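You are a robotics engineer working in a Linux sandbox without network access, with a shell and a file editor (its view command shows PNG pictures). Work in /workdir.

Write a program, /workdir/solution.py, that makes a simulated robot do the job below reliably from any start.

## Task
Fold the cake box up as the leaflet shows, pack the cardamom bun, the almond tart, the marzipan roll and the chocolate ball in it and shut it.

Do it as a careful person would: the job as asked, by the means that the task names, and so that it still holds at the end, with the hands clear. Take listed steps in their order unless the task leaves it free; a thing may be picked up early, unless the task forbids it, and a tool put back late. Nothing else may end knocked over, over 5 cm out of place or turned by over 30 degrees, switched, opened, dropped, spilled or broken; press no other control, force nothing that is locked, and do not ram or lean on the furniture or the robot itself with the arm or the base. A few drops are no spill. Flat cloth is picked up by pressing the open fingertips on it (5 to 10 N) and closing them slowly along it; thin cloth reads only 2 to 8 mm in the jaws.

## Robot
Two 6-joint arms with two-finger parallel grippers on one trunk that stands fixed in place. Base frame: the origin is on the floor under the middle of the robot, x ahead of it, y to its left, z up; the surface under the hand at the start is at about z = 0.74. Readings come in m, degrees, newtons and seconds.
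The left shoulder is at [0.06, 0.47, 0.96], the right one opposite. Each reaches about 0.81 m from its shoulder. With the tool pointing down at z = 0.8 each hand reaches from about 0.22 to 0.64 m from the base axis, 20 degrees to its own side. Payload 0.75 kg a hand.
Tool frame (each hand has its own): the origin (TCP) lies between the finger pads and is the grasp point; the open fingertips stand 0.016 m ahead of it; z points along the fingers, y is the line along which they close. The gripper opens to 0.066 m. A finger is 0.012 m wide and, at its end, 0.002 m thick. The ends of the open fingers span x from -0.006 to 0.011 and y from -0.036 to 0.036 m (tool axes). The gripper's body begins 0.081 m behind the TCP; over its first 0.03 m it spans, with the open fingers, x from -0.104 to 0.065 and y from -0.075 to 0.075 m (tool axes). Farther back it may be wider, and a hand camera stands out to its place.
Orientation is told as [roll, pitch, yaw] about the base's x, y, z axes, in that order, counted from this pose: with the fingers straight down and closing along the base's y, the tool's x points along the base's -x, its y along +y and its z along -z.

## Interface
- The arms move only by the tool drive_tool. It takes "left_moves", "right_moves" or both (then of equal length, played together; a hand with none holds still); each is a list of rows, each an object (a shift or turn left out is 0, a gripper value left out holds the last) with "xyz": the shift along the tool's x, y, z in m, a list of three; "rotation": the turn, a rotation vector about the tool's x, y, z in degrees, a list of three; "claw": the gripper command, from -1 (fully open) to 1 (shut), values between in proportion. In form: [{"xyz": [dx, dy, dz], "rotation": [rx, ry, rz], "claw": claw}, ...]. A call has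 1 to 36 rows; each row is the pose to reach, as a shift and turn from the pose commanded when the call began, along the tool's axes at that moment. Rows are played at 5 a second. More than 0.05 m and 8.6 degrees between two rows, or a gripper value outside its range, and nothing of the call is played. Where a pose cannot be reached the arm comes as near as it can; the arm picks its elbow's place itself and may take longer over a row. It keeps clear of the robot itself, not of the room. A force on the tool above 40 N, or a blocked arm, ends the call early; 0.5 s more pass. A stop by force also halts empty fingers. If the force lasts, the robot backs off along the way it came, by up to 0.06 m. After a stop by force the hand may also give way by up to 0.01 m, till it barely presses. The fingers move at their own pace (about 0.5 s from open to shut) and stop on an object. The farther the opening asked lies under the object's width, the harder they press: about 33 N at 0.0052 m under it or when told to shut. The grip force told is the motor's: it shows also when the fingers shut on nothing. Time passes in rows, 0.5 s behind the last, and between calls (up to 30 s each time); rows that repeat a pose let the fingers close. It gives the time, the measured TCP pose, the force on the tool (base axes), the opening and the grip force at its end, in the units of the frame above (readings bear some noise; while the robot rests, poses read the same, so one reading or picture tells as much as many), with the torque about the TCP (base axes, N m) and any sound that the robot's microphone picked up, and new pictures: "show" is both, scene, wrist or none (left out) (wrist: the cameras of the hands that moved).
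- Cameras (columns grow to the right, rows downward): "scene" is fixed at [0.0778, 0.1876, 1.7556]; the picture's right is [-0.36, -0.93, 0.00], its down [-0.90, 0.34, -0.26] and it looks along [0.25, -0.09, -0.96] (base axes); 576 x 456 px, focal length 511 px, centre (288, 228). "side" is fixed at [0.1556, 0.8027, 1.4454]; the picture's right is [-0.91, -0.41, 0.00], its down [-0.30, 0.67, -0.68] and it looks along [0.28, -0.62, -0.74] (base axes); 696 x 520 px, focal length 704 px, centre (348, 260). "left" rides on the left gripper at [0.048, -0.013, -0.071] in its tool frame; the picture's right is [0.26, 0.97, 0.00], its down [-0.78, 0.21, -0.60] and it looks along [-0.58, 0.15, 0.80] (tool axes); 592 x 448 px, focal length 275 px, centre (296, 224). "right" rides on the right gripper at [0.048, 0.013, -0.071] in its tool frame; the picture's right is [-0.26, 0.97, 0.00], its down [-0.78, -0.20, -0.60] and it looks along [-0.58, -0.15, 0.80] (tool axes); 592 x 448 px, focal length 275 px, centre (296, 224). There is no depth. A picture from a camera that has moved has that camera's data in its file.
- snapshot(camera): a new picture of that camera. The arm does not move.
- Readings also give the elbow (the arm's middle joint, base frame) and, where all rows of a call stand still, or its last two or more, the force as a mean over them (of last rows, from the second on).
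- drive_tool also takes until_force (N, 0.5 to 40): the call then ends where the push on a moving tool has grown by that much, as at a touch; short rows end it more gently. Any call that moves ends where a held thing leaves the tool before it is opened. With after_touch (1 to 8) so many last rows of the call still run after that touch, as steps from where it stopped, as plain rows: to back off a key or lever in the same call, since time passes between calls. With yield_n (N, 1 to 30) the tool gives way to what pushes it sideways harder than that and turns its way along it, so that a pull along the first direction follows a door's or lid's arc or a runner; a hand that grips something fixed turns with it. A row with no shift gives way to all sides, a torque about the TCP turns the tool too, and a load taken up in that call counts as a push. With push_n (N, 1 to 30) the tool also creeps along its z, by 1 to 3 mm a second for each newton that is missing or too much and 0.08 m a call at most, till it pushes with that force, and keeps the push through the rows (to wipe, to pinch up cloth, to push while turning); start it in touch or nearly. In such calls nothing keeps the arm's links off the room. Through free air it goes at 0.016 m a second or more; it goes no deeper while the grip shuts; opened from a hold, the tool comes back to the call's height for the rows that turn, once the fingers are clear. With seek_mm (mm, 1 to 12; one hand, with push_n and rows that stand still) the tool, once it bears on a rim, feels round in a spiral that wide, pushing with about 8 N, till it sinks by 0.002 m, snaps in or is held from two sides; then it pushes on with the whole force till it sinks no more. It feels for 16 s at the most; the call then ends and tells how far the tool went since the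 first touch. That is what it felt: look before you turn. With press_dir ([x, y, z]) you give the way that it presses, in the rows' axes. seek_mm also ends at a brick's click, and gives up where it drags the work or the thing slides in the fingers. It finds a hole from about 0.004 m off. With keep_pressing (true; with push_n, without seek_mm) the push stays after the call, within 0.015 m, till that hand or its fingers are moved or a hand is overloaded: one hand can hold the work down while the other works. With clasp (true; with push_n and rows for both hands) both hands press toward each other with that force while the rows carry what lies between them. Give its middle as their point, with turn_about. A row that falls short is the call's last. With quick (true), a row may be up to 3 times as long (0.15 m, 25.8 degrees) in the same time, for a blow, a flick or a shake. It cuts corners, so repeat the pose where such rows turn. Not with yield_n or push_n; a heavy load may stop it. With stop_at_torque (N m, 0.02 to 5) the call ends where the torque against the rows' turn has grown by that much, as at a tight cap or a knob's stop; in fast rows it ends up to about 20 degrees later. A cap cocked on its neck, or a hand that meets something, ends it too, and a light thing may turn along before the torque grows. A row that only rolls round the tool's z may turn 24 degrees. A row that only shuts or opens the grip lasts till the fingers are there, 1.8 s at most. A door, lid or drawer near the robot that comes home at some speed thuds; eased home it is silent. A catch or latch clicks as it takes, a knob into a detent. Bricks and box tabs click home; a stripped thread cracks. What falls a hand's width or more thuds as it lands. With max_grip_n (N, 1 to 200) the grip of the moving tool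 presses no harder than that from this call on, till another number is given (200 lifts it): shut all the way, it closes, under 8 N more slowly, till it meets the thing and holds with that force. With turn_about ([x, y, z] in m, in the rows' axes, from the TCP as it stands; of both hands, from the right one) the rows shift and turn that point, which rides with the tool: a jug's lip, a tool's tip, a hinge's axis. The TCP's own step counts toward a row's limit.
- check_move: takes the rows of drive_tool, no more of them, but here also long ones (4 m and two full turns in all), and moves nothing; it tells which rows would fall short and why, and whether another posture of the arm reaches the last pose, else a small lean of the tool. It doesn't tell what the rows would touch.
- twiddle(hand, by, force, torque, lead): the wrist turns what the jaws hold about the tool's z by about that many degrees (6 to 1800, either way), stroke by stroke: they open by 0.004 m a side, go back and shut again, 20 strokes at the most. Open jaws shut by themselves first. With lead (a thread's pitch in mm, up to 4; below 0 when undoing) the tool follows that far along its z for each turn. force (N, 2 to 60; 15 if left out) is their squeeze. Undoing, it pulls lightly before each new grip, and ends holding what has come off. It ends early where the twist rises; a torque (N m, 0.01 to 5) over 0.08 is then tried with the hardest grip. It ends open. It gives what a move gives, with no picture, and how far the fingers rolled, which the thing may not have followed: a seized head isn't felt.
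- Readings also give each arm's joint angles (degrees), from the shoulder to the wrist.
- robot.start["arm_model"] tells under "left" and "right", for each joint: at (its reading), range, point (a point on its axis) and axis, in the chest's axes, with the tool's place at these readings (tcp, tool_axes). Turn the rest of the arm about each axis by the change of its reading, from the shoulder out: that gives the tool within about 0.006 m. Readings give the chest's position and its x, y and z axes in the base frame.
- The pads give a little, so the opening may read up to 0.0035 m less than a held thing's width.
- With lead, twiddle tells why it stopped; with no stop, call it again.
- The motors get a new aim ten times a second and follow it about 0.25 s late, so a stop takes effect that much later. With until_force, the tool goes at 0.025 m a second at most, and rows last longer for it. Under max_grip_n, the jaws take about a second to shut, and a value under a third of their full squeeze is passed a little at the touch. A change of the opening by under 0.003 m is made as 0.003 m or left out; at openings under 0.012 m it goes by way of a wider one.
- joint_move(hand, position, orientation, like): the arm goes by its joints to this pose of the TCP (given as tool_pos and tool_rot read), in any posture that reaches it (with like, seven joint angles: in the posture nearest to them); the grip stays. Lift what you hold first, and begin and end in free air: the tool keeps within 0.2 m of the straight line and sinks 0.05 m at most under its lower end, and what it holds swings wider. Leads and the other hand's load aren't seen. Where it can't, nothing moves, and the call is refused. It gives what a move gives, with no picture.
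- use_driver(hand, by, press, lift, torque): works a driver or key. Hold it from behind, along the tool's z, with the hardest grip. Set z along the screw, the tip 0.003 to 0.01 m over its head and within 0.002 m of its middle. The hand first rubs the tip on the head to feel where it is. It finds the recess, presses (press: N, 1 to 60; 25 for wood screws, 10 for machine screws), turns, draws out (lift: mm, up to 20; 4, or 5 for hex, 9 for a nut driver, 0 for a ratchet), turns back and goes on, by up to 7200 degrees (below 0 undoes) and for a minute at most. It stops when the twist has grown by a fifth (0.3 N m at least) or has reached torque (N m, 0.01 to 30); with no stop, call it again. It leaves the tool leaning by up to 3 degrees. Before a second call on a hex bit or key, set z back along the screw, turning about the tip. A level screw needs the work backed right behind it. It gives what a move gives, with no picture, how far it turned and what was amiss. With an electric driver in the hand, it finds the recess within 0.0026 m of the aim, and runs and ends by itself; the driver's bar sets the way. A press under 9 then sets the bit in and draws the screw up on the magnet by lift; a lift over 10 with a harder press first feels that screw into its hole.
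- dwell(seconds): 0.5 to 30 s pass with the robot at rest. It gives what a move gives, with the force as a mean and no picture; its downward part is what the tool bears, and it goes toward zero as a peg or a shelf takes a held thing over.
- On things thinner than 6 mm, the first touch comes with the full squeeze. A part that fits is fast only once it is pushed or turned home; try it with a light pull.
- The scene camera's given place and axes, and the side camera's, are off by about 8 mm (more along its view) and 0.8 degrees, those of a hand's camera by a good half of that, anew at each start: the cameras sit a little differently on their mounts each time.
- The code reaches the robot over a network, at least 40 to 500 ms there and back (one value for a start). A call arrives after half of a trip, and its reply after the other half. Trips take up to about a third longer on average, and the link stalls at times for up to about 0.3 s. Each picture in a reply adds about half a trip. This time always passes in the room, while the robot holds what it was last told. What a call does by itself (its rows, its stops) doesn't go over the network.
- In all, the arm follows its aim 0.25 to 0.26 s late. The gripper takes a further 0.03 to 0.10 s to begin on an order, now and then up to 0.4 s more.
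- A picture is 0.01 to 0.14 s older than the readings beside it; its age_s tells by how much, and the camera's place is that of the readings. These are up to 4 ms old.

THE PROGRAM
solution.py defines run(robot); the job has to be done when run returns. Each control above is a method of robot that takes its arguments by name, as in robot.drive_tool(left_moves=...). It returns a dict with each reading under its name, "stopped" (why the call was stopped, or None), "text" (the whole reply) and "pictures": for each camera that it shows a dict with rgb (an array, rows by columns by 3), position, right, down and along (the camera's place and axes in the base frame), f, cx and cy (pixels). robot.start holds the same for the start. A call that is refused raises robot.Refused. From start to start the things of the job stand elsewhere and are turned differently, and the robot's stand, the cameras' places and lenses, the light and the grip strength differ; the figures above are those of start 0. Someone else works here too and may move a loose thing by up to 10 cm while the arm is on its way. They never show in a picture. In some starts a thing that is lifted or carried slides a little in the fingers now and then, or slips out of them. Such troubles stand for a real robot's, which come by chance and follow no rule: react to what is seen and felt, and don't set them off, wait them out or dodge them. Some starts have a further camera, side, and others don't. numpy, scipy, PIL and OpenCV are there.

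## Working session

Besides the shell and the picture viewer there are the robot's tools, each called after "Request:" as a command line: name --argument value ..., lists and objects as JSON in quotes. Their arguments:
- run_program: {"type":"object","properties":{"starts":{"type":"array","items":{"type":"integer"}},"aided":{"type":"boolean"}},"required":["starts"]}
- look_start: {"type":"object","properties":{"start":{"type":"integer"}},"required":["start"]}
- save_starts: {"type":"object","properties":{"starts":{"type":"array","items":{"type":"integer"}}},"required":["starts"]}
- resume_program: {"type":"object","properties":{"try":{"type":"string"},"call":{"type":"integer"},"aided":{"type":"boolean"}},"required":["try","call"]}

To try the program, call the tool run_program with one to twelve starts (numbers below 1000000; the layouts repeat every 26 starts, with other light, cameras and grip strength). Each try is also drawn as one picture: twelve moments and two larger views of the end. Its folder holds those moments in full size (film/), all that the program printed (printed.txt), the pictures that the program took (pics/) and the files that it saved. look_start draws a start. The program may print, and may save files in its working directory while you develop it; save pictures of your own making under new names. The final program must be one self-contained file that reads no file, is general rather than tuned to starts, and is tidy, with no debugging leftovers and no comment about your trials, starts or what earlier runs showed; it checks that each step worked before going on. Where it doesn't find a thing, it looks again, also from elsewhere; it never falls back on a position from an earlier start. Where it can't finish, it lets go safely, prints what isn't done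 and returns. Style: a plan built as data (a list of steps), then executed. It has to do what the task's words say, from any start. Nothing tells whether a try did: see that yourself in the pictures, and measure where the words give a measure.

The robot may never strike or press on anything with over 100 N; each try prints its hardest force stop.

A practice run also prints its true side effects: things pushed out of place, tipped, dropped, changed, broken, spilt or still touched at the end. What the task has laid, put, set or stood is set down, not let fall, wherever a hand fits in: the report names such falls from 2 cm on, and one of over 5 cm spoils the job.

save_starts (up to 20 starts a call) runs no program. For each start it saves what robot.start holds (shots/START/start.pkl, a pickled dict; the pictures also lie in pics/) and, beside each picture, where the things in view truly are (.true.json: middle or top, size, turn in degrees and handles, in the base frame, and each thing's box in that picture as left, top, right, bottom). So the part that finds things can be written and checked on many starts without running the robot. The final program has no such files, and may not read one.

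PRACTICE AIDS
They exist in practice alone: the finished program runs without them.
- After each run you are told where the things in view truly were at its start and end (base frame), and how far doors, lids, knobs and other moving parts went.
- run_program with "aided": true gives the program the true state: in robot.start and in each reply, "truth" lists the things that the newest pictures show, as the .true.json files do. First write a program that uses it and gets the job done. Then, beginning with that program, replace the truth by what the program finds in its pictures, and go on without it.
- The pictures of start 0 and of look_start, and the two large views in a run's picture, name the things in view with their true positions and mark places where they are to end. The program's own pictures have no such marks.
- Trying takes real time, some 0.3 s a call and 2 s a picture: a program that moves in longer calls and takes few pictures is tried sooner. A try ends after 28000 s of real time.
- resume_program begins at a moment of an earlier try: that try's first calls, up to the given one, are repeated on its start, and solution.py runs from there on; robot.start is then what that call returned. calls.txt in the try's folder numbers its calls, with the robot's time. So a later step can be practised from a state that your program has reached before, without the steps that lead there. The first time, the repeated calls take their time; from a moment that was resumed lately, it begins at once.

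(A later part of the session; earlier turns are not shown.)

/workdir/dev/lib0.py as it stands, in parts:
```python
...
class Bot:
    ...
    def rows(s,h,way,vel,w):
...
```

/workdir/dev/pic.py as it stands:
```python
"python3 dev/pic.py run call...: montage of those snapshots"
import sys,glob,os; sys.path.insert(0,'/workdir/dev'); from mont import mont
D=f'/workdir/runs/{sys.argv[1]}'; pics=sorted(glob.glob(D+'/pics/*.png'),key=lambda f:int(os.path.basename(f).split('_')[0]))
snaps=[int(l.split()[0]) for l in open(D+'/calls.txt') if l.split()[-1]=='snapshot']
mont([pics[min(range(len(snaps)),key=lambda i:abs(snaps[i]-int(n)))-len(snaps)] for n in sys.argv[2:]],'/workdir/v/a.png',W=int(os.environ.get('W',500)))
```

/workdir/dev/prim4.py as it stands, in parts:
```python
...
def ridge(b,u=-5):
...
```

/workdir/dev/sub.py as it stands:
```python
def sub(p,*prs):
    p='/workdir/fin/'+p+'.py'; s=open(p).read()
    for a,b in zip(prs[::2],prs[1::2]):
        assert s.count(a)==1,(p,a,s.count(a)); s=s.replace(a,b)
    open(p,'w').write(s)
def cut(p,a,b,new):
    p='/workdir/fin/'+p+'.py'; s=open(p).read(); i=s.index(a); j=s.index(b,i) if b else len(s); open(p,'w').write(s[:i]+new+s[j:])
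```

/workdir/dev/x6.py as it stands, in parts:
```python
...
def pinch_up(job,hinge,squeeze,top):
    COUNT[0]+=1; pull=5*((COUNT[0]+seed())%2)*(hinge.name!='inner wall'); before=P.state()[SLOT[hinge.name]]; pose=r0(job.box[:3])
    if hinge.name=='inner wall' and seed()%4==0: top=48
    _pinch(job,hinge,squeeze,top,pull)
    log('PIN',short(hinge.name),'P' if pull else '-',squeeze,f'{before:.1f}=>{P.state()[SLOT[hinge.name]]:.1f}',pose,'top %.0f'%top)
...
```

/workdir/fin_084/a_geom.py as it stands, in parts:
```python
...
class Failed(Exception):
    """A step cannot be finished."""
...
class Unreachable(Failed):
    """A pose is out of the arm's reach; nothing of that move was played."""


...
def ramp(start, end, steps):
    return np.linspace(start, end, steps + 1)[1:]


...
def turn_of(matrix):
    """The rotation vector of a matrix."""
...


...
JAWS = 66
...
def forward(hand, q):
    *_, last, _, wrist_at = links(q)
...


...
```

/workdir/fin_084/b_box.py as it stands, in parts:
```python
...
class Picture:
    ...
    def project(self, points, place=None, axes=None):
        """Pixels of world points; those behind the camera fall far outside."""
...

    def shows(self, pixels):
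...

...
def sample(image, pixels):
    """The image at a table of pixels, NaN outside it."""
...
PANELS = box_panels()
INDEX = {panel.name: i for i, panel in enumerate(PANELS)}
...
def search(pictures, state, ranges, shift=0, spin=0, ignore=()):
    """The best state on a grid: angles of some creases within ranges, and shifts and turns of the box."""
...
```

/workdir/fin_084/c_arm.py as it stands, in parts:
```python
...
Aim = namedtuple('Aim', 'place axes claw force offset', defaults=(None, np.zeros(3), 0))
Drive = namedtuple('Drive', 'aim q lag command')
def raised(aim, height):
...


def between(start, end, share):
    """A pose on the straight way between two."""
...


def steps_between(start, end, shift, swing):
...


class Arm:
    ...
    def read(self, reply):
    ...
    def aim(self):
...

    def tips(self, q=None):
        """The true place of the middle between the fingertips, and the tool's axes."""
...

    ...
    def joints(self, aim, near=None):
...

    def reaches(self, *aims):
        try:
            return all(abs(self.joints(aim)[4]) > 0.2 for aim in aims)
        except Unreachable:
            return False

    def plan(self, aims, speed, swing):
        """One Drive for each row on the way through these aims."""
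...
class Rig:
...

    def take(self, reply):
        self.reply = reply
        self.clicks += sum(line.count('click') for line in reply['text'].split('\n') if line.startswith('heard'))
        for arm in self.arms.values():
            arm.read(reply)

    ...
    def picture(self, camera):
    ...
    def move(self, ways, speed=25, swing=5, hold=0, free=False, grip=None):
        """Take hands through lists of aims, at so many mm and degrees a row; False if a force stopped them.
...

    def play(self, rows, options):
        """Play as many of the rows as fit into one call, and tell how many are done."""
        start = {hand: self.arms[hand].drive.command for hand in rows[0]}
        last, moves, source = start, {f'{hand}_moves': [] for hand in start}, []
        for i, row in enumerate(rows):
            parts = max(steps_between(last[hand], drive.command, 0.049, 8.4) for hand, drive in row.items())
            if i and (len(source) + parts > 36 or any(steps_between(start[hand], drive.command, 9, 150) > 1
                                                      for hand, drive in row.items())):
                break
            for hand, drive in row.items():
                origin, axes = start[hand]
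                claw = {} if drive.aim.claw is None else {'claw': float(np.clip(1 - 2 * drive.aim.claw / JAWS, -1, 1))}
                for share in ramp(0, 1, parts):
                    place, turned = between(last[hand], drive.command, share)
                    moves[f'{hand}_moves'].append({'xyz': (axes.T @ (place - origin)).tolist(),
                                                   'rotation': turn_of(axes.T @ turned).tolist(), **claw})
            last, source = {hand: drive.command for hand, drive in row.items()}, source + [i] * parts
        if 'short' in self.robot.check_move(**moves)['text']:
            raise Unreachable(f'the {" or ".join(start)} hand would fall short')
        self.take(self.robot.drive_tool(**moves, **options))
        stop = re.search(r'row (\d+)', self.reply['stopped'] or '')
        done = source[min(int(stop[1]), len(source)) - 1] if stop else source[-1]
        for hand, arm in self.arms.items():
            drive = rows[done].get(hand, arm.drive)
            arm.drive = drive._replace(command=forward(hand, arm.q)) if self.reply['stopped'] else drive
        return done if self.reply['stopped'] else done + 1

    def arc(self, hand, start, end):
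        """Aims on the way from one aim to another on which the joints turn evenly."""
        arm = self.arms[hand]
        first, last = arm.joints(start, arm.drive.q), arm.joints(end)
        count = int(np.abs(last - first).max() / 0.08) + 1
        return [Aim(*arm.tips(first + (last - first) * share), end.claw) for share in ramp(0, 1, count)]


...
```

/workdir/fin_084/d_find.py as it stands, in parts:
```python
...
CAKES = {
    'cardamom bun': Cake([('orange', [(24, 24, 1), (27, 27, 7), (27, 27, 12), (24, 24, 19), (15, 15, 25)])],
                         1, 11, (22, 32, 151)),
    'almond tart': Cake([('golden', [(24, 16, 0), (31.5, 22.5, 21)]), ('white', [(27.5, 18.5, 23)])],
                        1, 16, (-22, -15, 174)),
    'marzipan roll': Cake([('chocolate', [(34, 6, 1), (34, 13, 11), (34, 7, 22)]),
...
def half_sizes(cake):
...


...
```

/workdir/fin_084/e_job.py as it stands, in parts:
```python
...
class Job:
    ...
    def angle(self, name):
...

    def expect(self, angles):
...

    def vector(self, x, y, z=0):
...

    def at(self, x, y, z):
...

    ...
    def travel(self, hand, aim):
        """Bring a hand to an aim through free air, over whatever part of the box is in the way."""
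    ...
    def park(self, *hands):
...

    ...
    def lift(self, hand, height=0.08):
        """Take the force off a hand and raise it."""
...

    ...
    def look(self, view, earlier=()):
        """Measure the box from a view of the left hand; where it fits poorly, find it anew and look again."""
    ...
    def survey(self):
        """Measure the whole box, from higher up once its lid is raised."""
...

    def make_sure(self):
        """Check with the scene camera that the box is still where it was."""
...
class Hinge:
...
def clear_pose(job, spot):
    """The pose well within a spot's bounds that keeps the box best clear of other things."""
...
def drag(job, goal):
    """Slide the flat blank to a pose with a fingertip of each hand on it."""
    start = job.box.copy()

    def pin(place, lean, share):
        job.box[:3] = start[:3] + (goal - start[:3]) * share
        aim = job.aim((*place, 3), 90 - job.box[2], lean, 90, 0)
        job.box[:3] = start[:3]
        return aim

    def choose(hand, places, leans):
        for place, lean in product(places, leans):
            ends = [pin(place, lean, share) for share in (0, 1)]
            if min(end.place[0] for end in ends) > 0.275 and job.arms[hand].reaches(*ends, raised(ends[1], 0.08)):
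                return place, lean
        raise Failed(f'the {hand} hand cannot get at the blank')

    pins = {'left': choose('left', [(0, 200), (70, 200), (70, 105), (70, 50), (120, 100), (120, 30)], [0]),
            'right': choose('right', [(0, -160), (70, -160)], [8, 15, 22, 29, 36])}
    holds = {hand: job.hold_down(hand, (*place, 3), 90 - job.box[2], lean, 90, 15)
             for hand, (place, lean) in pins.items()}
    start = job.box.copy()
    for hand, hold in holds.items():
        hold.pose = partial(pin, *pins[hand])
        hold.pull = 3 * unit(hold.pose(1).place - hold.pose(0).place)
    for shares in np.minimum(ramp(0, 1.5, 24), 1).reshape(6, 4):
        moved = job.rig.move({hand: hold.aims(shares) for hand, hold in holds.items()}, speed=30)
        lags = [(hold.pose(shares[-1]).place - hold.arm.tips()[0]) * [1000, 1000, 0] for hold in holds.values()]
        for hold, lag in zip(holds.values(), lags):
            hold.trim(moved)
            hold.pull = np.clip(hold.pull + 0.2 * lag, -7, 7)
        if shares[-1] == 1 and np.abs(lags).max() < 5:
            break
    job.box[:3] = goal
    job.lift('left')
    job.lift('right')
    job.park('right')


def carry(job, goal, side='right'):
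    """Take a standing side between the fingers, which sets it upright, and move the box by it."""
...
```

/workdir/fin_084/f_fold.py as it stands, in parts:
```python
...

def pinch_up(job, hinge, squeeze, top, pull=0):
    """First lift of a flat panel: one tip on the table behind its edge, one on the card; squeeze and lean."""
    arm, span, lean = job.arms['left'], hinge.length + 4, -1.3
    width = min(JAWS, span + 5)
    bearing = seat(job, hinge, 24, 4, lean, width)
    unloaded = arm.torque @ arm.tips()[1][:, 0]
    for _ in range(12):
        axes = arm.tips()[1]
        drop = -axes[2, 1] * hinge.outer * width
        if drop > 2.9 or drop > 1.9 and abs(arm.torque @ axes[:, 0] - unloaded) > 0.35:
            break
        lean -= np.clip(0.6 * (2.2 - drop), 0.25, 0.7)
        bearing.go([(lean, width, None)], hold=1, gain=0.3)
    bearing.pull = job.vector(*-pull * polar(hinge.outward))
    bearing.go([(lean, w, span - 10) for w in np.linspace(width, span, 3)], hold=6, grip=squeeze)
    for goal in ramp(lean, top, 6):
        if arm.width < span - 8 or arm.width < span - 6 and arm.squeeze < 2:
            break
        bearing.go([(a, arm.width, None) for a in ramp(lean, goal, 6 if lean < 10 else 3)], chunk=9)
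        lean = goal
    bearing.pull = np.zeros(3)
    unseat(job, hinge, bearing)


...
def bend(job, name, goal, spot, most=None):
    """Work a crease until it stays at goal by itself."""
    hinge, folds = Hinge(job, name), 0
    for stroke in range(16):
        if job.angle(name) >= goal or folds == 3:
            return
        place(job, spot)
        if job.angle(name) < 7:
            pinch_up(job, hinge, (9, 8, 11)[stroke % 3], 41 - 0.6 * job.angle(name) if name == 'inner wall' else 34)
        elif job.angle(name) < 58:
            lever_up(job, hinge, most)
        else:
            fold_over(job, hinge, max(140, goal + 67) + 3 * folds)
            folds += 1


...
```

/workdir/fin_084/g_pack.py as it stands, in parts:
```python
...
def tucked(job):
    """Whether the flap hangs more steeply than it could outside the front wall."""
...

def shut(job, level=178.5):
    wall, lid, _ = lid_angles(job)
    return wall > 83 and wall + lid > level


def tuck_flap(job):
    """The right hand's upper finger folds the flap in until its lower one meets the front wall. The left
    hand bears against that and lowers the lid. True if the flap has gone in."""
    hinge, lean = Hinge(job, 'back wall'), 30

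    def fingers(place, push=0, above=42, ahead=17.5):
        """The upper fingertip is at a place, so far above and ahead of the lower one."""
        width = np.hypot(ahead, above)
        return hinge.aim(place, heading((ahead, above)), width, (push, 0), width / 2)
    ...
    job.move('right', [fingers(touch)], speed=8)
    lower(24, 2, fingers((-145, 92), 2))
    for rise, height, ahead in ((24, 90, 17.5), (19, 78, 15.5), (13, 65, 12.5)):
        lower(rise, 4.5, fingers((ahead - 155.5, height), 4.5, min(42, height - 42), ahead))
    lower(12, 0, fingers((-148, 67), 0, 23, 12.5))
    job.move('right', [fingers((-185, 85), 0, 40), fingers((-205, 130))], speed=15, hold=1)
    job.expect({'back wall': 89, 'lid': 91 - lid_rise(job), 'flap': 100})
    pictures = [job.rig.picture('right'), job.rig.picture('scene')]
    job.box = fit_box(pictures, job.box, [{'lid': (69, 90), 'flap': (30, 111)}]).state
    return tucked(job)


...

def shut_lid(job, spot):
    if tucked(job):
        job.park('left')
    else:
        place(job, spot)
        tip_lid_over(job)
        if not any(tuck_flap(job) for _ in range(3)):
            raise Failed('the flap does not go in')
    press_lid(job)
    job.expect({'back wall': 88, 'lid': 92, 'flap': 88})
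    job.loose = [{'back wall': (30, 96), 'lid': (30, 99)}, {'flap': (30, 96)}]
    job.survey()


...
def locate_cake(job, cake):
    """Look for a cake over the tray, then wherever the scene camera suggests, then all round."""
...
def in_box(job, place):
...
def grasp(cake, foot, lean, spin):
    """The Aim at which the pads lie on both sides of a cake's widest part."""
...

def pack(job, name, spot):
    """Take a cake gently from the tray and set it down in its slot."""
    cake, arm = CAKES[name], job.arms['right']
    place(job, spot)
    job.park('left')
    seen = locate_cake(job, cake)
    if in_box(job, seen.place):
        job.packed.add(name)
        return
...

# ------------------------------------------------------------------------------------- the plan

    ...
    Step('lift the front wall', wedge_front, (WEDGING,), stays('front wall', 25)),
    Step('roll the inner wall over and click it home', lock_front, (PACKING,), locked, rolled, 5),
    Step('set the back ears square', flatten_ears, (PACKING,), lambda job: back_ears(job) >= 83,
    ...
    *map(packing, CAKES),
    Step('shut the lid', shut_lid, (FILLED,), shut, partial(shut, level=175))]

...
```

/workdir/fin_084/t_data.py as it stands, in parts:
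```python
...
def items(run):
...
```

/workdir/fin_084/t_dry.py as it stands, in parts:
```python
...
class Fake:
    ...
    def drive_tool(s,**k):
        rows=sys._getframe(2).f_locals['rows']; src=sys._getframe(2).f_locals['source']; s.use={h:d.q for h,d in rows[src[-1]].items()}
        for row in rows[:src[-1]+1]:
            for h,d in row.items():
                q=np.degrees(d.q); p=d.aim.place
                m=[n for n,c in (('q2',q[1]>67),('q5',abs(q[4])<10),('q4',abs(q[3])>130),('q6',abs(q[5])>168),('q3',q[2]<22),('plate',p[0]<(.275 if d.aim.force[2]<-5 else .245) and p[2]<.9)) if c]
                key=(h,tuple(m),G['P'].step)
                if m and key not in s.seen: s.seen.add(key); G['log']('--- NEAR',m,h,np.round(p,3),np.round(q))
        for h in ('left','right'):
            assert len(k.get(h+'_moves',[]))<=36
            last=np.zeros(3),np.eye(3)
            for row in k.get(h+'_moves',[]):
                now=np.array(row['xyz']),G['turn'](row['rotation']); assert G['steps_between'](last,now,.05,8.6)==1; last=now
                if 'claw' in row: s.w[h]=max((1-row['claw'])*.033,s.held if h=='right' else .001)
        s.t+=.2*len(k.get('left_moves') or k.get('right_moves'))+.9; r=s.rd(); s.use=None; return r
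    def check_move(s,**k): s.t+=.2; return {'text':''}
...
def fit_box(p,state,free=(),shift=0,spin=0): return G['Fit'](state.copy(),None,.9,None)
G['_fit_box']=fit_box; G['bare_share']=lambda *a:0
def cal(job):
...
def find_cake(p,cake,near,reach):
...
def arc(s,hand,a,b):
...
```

```bash
cd /workdir && python3 dev/pic.py 084_start191 1860 1863
```

```text
(no output)
```

View /workdir/v/a.png

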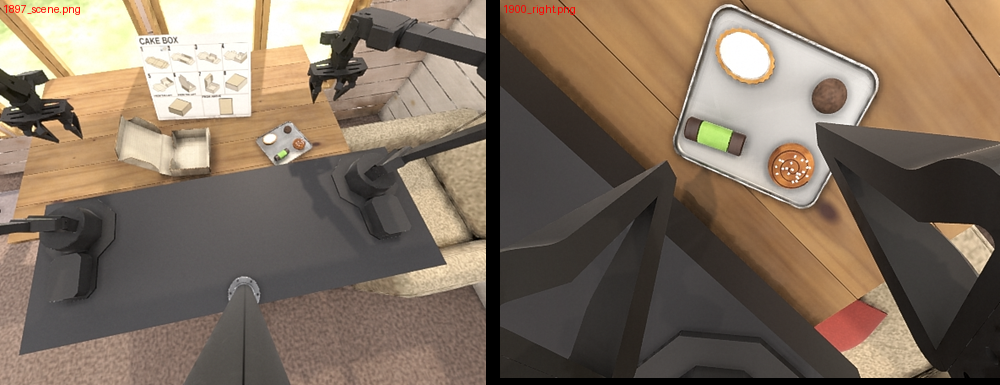

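```bash
cd /workdir && python3 - <<'EOF'
exec(open('/workdir/dev/sub.py').read())
# --- arm
sub('a_geom', '"""A pose is out of the arm\'s reach; nothing of that move was played."""', '"""A pose is out of the arm\'s reach."""')
sub('c_arm', "return all(abs(self.joints(aim)[4]) > 0.2 for aim in aims)", "return all(self.joints(aim)[4] > 0.25 for aim in aims)")
sub('c_arm', """    def reaches(self, *aims):
""", """    def reaches(self, *aims):
        \"\"\"Whether the arm gets to these aims with its wrist well bent.\"\"\"
""")
sub('c_arm', """    def take(self, reply):
        self.reply = reply
        self.clicks += sum(line.count('click') for line in reply['text'].split('\\n') if line.startswith('heard'))
""", """    def listen(self, reply):
        self.clicks += sum(line.count('click') for line in reply['text'].split('\\n') if line.startswith('heard'))
        return reply

    def take(self, reply):
        self.reply = self.listen(reply)
""")
cut('c_arm', "    def play(self, rows, options):", "    def arc(self, hand, start, end):", '''    def prepare(self, rows):
        """As many of the rows as fit into one call, checked by the robot, and the row that each move is from."""
        start = {hand: self.arms[hand].drive.command for hand in rows[0]}
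        last, moves, source = start, {f'{hand}_moves': [] for hand in start}, []
        for i, row in enumerate(rows):
            parts = max(steps_between(last[hand], drive.command, 0.049, 8.4) for hand, drive in row.items())
            if i and (len(source) + parts > 36 or any(steps_between(start[hand], drive.command, 9, 150) > 1
                                                      for hand, drive in row.items())):
                break
            for hand, drive in row.items():
                origin, axes = start[hand]
                claw = {} if drive.aim.claw is None else {'claw': float(np.clip(1 - 2 * drive.aim.claw / JAWS, -1, 1))}
                for share in ramp(0, 1, parts):
                    place, turned = between(last[hand], drive.command, share)
                    moves[f'{hand}_moves'].append({'xyz': (axes.T @ (place - origin)).tolist(),
                                                   'rotation': turn_of(axes.T @ turned).tolist(), **claw})
            last, source = {hand: drive.command for hand, drive in row.items()}, source + [i] * parts
        if 'short' in self.listen(self.robot.check_move(**moves))['text']:
            raise Unreachable(f'the {" or ".join(start)} hand would fall short')
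        return moves, source

    def rehearse(self, hand, aims):
        """Raise Unreachable if a hand could not go through these aims; nothing moves."""
        self.prepare([{hand: drive} for drive in self.arms[hand].plan(aims, 45, 8)])

    def play(self, rows, options):
        """Play as many of the rows as fit into one call, and tell how many are done."""
        moves, source = self.prepare(rows)
        self.take(self.robot.drive_tool(**moves, **options))
        stopped, short = self.reply['stopped'], re.search(r'out of reach.*?row (\\d+)', self.reply['text'])
        end = re.search(r'row (\\d+)', stopped) if stopped else short
        done = source[min(int(end[1]), len(source)) - 1] if end else source[-1]
        for hand, arm in self.arms.items():
            arm.drive = rows[done].get(hand, arm.drive)
            if stopped:
                arm.drive = arm.drive._replace(command=forward(hand, arm.q))
            elif short and hand in rows[done]:
                lag = arm.drive.lag
                arm.drive = Drive(Aim(*arm.tips()), arm.q, lag, forward(hand, arm.q + lag - arm.bias))
        if short and not stopped:
            raise Unreachable(f'the {" or ".join(rows[0])} hand fell short')
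        return done if stopped else done + 1

''')
# --- drag
sub('e_job', '''"""Slide the flat blank to a pose with a fingertip of each hand on it."""''', '''"""Slide the flat blank to a pose with a fingertip of each hand on it, or of the one that reaches it."""''')
cut('e_job', "    def choose(hand, places, leans):", "    holds = {hand: job.hold_down", '''    def choose(hand, places, leans):
        for place, lean in product(places, leans):
            ends = [pin(place, lean, share) for share in (0, 1)]
            if min(end.place[0] for end in ends) > 0.275 and job.arms[hand].reaches(*ends, raised(ends[1], 0.08)):
                return {hand: (place, lean)}
        return {}

    left, right = [(0, 200), (70, 200), (70, 105), (70, 50), (120, 100), (120, 30)], [(0, -160), (70, -160), (-70, -160)]
    pins = choose('right', right, [8, 15, 22, 29, 36])
    pins = {**choose('left', left if pins else [(0, 50), (-70, 50), *left[::-1]], [0]), **pins}
    if not pins:
        raise Failed('neither hand gets at the blank')
''')
sub('e_job', """    job.lift('left')
    job.lift('right')
    job.park('right')
""", """    for hand in holds:
        job.lift(hand)
    job.park('right')
""")
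# --- pinch
sub('f_fold', '''def pinch_up(job, hinge, squeeze, top, pull=0):
    """First lift of a flat panel: one tip on the table behind its edge, one on the card; squeeze and lean."""
    arm, span, lean = job.arms['left'], hinge.length + 4, -1.3
''', '''def pinch_up(job, hinge, squeeze):
    """First lift of a flat panel: one tip on the table behind its edge, one on the card; squeeze and lean.

    The inner wall is lifted only a little: if its lower crease is much the weaker, it won't roll over the ridge.
    """
    arm, span, lean = job.arms['left'], hinge.length + 4, -1.3
    top = 41 - job.angle(hinge.name) if hinge.name == 'inner wall' else 34
    pull = 5 if PANELS[INDEX[hinge.name]].parent == 'lid' else 0
''')
sub('f_fold', "pinch_up(job, hinge, (9, 8, 11)[stroke % 3], 41 - 0.6 * job.angle(name) if name == 'inner wall' else 34)", "pinch_up(job, hinge, (9, 8, 11)[stroke % 3])")
# --- lid
sub('g_pack', "def shut(job, level=178.5):", "def shut(job, level=176.5):")
sub('g_pack', "partial(shut, level=175))]", "partial(shut, level=173))]")
sub('g_pack', "def tuck_flap(job):", '''def gap_shows(job, picture):
    """Whether the dark gap behind the front wall's top is seen, as it is unless the flap hangs over it."""
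    grid = np.array([[job.at(x, y, 54.5) for y in range(-78, -53, 2)] for x in range(-40, 61, 10)])
    shades = np.median(np.nan_to_num(sample(picture.image.mean(2), picture.project(grid))), 0)
    return shades.min() < 0.75 * shades.max()


def tuck_flap(job):''')
sub('g_pack', """    job.box = fit_box(pictures, job.box, [{'lid': (69, 90), 'flap': (30, 111)}]).state
    return tucked(job)
""", """    job.box = fit_box(pictures, job.box, [{'lid': (69, 90)}]).state
    if gap_shows(job, pictures[0]):
        return True
    job.expect({'flap': min(flap, 65)})
    job.box = fit_box(pictures, job.box, [{'lid': (69, 90), 'flap': (20, 68)}]).state
    return False
""")
sub('g_pack', """    job.loose = [{'back wall': (30, 96), 'lid': (30, 99)}, {'flap': (30, 96)}]
    job.survey()
""", """    job.loose = [{'back wall': (30, 93), 'lid': (30, 99)}]
    job.look(lambda: job.aim((0, 120, 150), -90, 45, 0, JAWS))
""")
sub('g_pack', "def shut_lid(job, spot):\n", 'def shut_lid(job, spot):\n    """Tuck the flap in, press the lid home and look along it from behind, where a raised edge shows."""\n')
sub('g_pack', "locked, rolled, 5),", "locked, rolled),")
# --- cakes
cut('g_pack', "def pack(job, name, spot):", "# ------------------------------------------------------------------------------------- the plan", '''def in_slot(job, cake, lean):
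    return grasp(cake, job.at(*cake.slot[:2], 3.5), lean, cake.slot[2] + job.box[2])


def slot_lean(job, cake):
    """The least lean at which the right hand reaches a cake's slot, or None."""
    aims = {lean: in_slot(job, cake, lean) for lean in range(20, 36, 3)}
    return next((lean for lean, aim in aims.items() if job.arms['right'].reaches(aim, raised(aim, 0.075))), None)


def level(job, start, end):
    """A straight way for the right hand, on which its wrist turns evenly."""
    way = job.rig.arc('right', start, end)
    return [aim._replace(place=on, claw=None) for aim, on in zip(way, ramp(start.place, end.place, len(way)))]


def reach_for(job, cake, seen, lean, gate):
    """Hold the open hand over a cake, turned and leaning so that it can take it and bring it to the gate."""
    arm, (length, width) = job.arms['right'], 2 * half_sizes(cake)
    spins = seen.yaw + np.array([90, 270]) if length > width else np.arange(0, 360, 15)
    takes = [(less, grasp(cake, seen.place, lean - less, spin)) for less, spin in product((0, 7, 14), spins)]
    takes = sorted((pair for pair in takes if arm.reaches(pair[1])),
                   key=lambda pair: pair[0] + np.abs(arm.joints(pair[1]) - arm.joints(gate))[3:].sum())
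    for _, take in takes[:12]:
        take = take._replace(claw=max(40, width + 10))
        with suppress(Unreachable):
            job.travel('right', raised(take, 0.045))
            job.rig.rehearse('right', [take, raised(take, 0.043), *level(job, raised(take, 0.043), gate)])
            return take
    raise Failed('it lies out of reach')


def true_up(job, name, seen, take):
    """Check from just above that a cake and the box are where they were, and centre the jaws on the cake."""
    at_rest = np.linalg.norm(seen.place - job.sighted.get(name, 0)) < 0.004
    job.sighted[name] = seen.place
    close_up = find_cake(job.rig.picture('right'), CAKES[name], seen.place, 24)
    along, aside, _ = (close_up.place - seen.place) @ take.axes
    if close_up.match > 0.3 and abs(aside) < 0.006 and abs(along) < 0.012:
        take = take._replace(place=take.place + 0.5 * aside * take.axes[:, 1])
    elif not at_rest:
        raise Failed('it has been moved')
    job.make_sure()
    return take


def transfer(job, cake, take, gate, put):
    """Carry a cake low over the table to the gate and over the front wall; put it back if the way is barred."""
    arm, width, gape = job.arms['right'], 2 * half_sizes(cake)[1], take.claw

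    def holds():
        return 0.6 * width < arm.width < width + 4

    def bring(aims, **how):
        job.move('right', aims, **how)
        if not holds():
            raise Failed('it slipped from the fingers')

    def set_down(aim):
        job.move('right', [raised(aim, 0.015)], speed=12, hold=1, free=True)
        job.move('right', [aim], speed=5, hold=1)
        job.move('right', [aim._replace(claw=gape)], hold=3)
        back = aim._replace(place=aim.place - 0.02 * aim.axes[:, 2])
        job.move('right', [back, raised(back, 0.085)], speed=15, hold=1, grip=200)

    job.move('right', [raised(take, 0.022)], speed=12, hold=1, free=True)
    job.move('right', [take], speed=7, hold=1, free=True)
    take = take._replace(claw=None)
    bring([take._replace(claw=0)], hold=9, grip=3)
    try:
        bring([raised(take, 0.043)], speed=12)
        bring(level(job, arm.aim, gate), speed=25)
        bring([raised(gate, 0.029), raised(put, 0.072)], speed=22, hold=1, free=True)
    except Failed:
        if holds():
            job.move('right', level(job, arm.aim, raised(take, arm.aim.place[2] - take.place[2])), speed=22)
            set_down(take)
        raise
    set_down(put)


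def pack(job, name, spot):
    """Take a cake gently from the tray, set it down in its slot and see that it is there."""
    cake = CAKES[name]
    place(job, spot)
    if not all(slot_lean(job, CAKES[each]) for each in CAKES.keys() - job.packed):
        carry(job, clear_pose(job, spot))
    job.park('left')
    seen = locate_cake(job, cake)
    if not in_box(job, seen.place):
        lean = slot_lean(job, cake) or 36
        put = in_slot(job, cake, lean)
        gate = put._replace(place=put.place + job.vector(0, -135 - cake.slot[1], 43) / 1000)
        transfer(job, cake, true_up(job, name, seen, reach_for(job, cake, seen, lean, gate)), gate, put)
        seen = find_cake(job.rig.picture('right'), cake, job.at(*cake.slot[:2], 3), 45)
    if seen.match > 0.25 and in_box(job, seen.place):
        job.packed.add(name)


''')
EOF
sed -i "s/rows=sys._getframe(2).f_locals\['rows'\]; src=sys._getframe(2).f_locals\['source'\]/rows=sys._getframe(2).f_locals['rows']; src=sys._getframe(2).f_locals['source']/; s/^G\['_fit_box'\]=fit_box;/G['gap_shows']=lambda *a:True; G['_fit_box']=fit_box;/" fin/t_dry.py
time python3 fin/t_dry.py 407 261 13; python3 fin/t_dry.py 248 113 30 .30 -.332 117; python3 fin/t_dry.py 380 160 2 .26 -.246 117;  python3 fin/t_dry.py 440 240 25 .30 -.332 30; cat fin/t_lay.py | head -20
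```

```text
The box is folded, packed and shut.
--- FAILED 22 Unreachable the right hand does not reach [0.41 0.08 0.85] joints<arc<travel<cal<run
--- NEAR ['q2'] right [0.375 0.089 0.753] [58. 68. 32.  9. 67. 42.]
--- NEAR ['q5'] left [0.442 0.383 0.744] [-17.  24. 128.  50.  10.  23.]
--- NEAR ['q4'] left [0.442 0.383 0.744] [-19.  25. 135. 132.  15. -61.]
--- NEAR ['q6'] right [ 0.297 -0.052  0.779] [  51.   30.  109.   51.   29. -169.]
--- NEAR ['q2'] right [0.361 0.142 0.754] [65. 67. 36. -5. 51. 11.]
--- NEAR ['q2'] right [0.291 0.156 0.764] [ 63.  68.  35.  24.  59. -56.]
--- NEAR ['q4'] right [0.329 0.042 0.832] [ 50.  40. 108. 130.  44. -64.]
dry 1748 s 1423 calls /tmp/tmpcuq6blog
The box is folded, packed and shut.
--- NEAR ['q5'] left [0.442 0.383 0.744] [-17.  24. 128.  50.  10.  23.]
--- NEAR ['q4'] left [0.442 0.383 0.744] [-19.  25. 135. 132.  15. -61.]
--- NEAR ['q6'] right [ 0.297 -0.052  0.779] [  51.   30.  109.   51.   29. -169.]
--- NEAR ['q2'] right [0.361 0.142 0.754] [65. 67. 36. -5. 51. 11.]
--- NEAR ['q2'] right [0.291 0.156 0.764] [ 63.  68.  35.  24.  59. -56.]
--- NEAR ['q4'] right [0.329 0.042 0.832] [ 50.  40. 108. 130.  44. -64.]
dry 1767 s 1427 calls /tmp/tmpn309u2e1
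The box is folded, packed and shut.
--- NEAR ['q4'] left [0.452 0.363 0.744] [-24.  27. 134. 135.  22. -68.]
--- NEAR ['q6'] right [ 0.297 -0.052  0.779] [  51.   30.  109.   51.   29. -169.]
--- NEAR ['plate'] right [ 0.244 -0.252  0.898] [ 49. -16. 139.   0.  43. 157.]
--- NEAR ['q2'] right [0.361 0.142 0.754] [65. 67. 36. -5. 51. 11.]
--- NEAR ['plate'] right [ 0.243 -0.246  0.899] [ 45. -16. 139.  11.  42. 117.]
--- NEAR ['plate'] right [ 0.243 -0.246  0.899] [ 45. -16. 139.  11.  42. 117.]
--- NEAR ['plate'] right [ 0.242 -0.249  0.899] [ 44. -16. 138.  11.  44. 117.]
--- NEAR ['q2'] right [0.291 0.156 0.764] [ 63.  68.  35.  24.  59. -56.]
--- NEAR ['q4'] right [0.329 0.042 0.832] [ 50.  40. 108. 130.  44. -64.]
dry 1724 s 1383 calls /tmp/tmp5q6naqhi
The box is folded, packed and shut.
--- FAILED 22 Unreachable the right hand does not reach [0.41 0.08 0.85] joints<arc<travel<cal<run
--- NEAR ['q5'] left [0.442 0.383 0.744] [-17.  24. 128.  50.  10.  23.]
--- NEAR ['q4'] left [0.442 0.383 0.744] [-19.  25. 135. 132.  15. -61.]
--- NEAR ['q6'] right [ 0.297 -0.052  0.779] [  51.   30.  109.   51.   29. -169.]
--- NEAR ['q2'] right [0.361 0.142 0.754] [65. 67. 36. -5. 51. 11.]
--- NEAR ['q2'] right [0.291 0.156 0.764] [ 63.  68.  35.  24.  59. -56.]
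--- NEAR ['q4'] right [0.329 0.042 0.832] [ 50.  40. 108. 130.  44. -64.]
dry 1749 s 1423 calls /tmp/tmppuvekuri
exec(open('/workdir/fin/t_data.py').read().split("if __name__")[0])
def truth(s):
    return {t['name']:t for f in glob.glob(f'/workdir/shots/{s}/pics/*.true.json') for t in (lambda d:d if isinstance(d,list) else d['things'])(json.load(open(f)))}
if __name__=='__main__':
  ims=[]
  for s in range(26):
    st=pickle.load(open(f'/workdir/shots/{s}/start.pkl','rb')); T=truth(s)
    print(s,*[(np.round(np.array(T[n]['centre'])*1000).astype(int).tolist(),round(T[n]['yaw'])) if n in T else None for n in ('cake box','cake tray','leaflet')])
    g=np.stack(np.meshgrid(np.linspace(.75,.1,163),np.linspace(.6,-.45,263),indexing='ij'),-1)
    p=Picture('scene',st['pictures']['scene']); im=np.nan_to_num(p.top_view(p.rgb,g)).astype('u1'); cv2.putText(im,str(s),(3,14),0,.5,(255,0,0),1); ims.append(im)
  print(T.keys())
  ims+=[ims[0]*0]*4; Image.fromarray(np.vstack([np.hstack(ims[i:i+6]) for i in range(0,30,6)])).save('/workdir/v/a.png')
real	0m7.173s
user	0m6.275s
sys	0m0.335s
```

```bash
cd /workdir; cat mk3.sh; wc -l fin/*.py; awk 'length>120{print FILENAME": "FNR": "length}' fin/[a-g]_*.py
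```

```text
# ./mk3.sh            -> clean solution.py
# ./mk3.sh 'CODE'     -> with the dev hook; CODE sets RESUME, FIRST, LAST, ...
cd /workdir; cat fin/[a-g]_*.py > solution.py
if [ -n "$1" ]; then cat fin/hook.py >> solution.py; echo "$1" >> solution.py; fi
python3 -m py_compile solution.py
   155 fin/a_geom.py
   376 fin/b_box.py
   248 fin/c_arm.py
   205 fin/d_find.py
   314 fin/e_job.py
   329 fin/f_fold.py
   457 fin/g_pack.py
   134 fin/hook.py
    10 fin/t_cakes0.py
    14 fin/t_cakes1.py
    14 fin/t_cakes2.py
    15 fin/t_cakes3.py
    16 fin/t_cal.py
    10 fin/t_col.py
    45 fin/t_data.py
    86 fin/t_dry.py
    11 fin/t_find.py
    22 fin/t_fit.py
    12 fin/t_lay.py
  2473 total
fin/e_job.py: 257: 121
19:50 mk3.sh 'CODE' appends fin/hook.py (RESUME='run/n', FIRST, LAST, SETUP(job), UNTIL); fin/t_dry.py = offline dry run. Start 104+k = layout k.
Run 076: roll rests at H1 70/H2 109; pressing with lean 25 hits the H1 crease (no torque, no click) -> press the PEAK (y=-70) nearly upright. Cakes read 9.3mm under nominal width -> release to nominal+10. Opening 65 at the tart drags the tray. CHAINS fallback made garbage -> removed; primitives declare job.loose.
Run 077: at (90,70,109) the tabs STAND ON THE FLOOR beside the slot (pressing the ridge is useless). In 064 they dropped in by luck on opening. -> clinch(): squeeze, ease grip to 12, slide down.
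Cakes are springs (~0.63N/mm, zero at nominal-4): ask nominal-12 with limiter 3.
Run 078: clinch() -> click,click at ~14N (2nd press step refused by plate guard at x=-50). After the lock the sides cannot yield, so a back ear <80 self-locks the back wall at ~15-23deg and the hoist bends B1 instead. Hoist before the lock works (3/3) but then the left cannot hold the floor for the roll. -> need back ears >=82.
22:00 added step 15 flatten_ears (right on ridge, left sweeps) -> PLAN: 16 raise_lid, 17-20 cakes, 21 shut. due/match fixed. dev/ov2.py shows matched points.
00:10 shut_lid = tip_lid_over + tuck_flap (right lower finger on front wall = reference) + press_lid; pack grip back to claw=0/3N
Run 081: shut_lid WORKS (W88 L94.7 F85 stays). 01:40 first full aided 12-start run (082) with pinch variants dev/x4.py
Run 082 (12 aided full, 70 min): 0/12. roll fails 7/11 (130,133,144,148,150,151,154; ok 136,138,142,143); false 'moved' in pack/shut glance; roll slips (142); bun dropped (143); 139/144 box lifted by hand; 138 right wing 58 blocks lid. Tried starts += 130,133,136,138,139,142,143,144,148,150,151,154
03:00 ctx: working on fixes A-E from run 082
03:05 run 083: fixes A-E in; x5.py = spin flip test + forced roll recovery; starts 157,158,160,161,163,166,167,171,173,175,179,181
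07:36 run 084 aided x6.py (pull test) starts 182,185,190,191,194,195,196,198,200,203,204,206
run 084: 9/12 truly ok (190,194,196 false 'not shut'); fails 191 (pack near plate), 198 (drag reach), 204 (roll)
```

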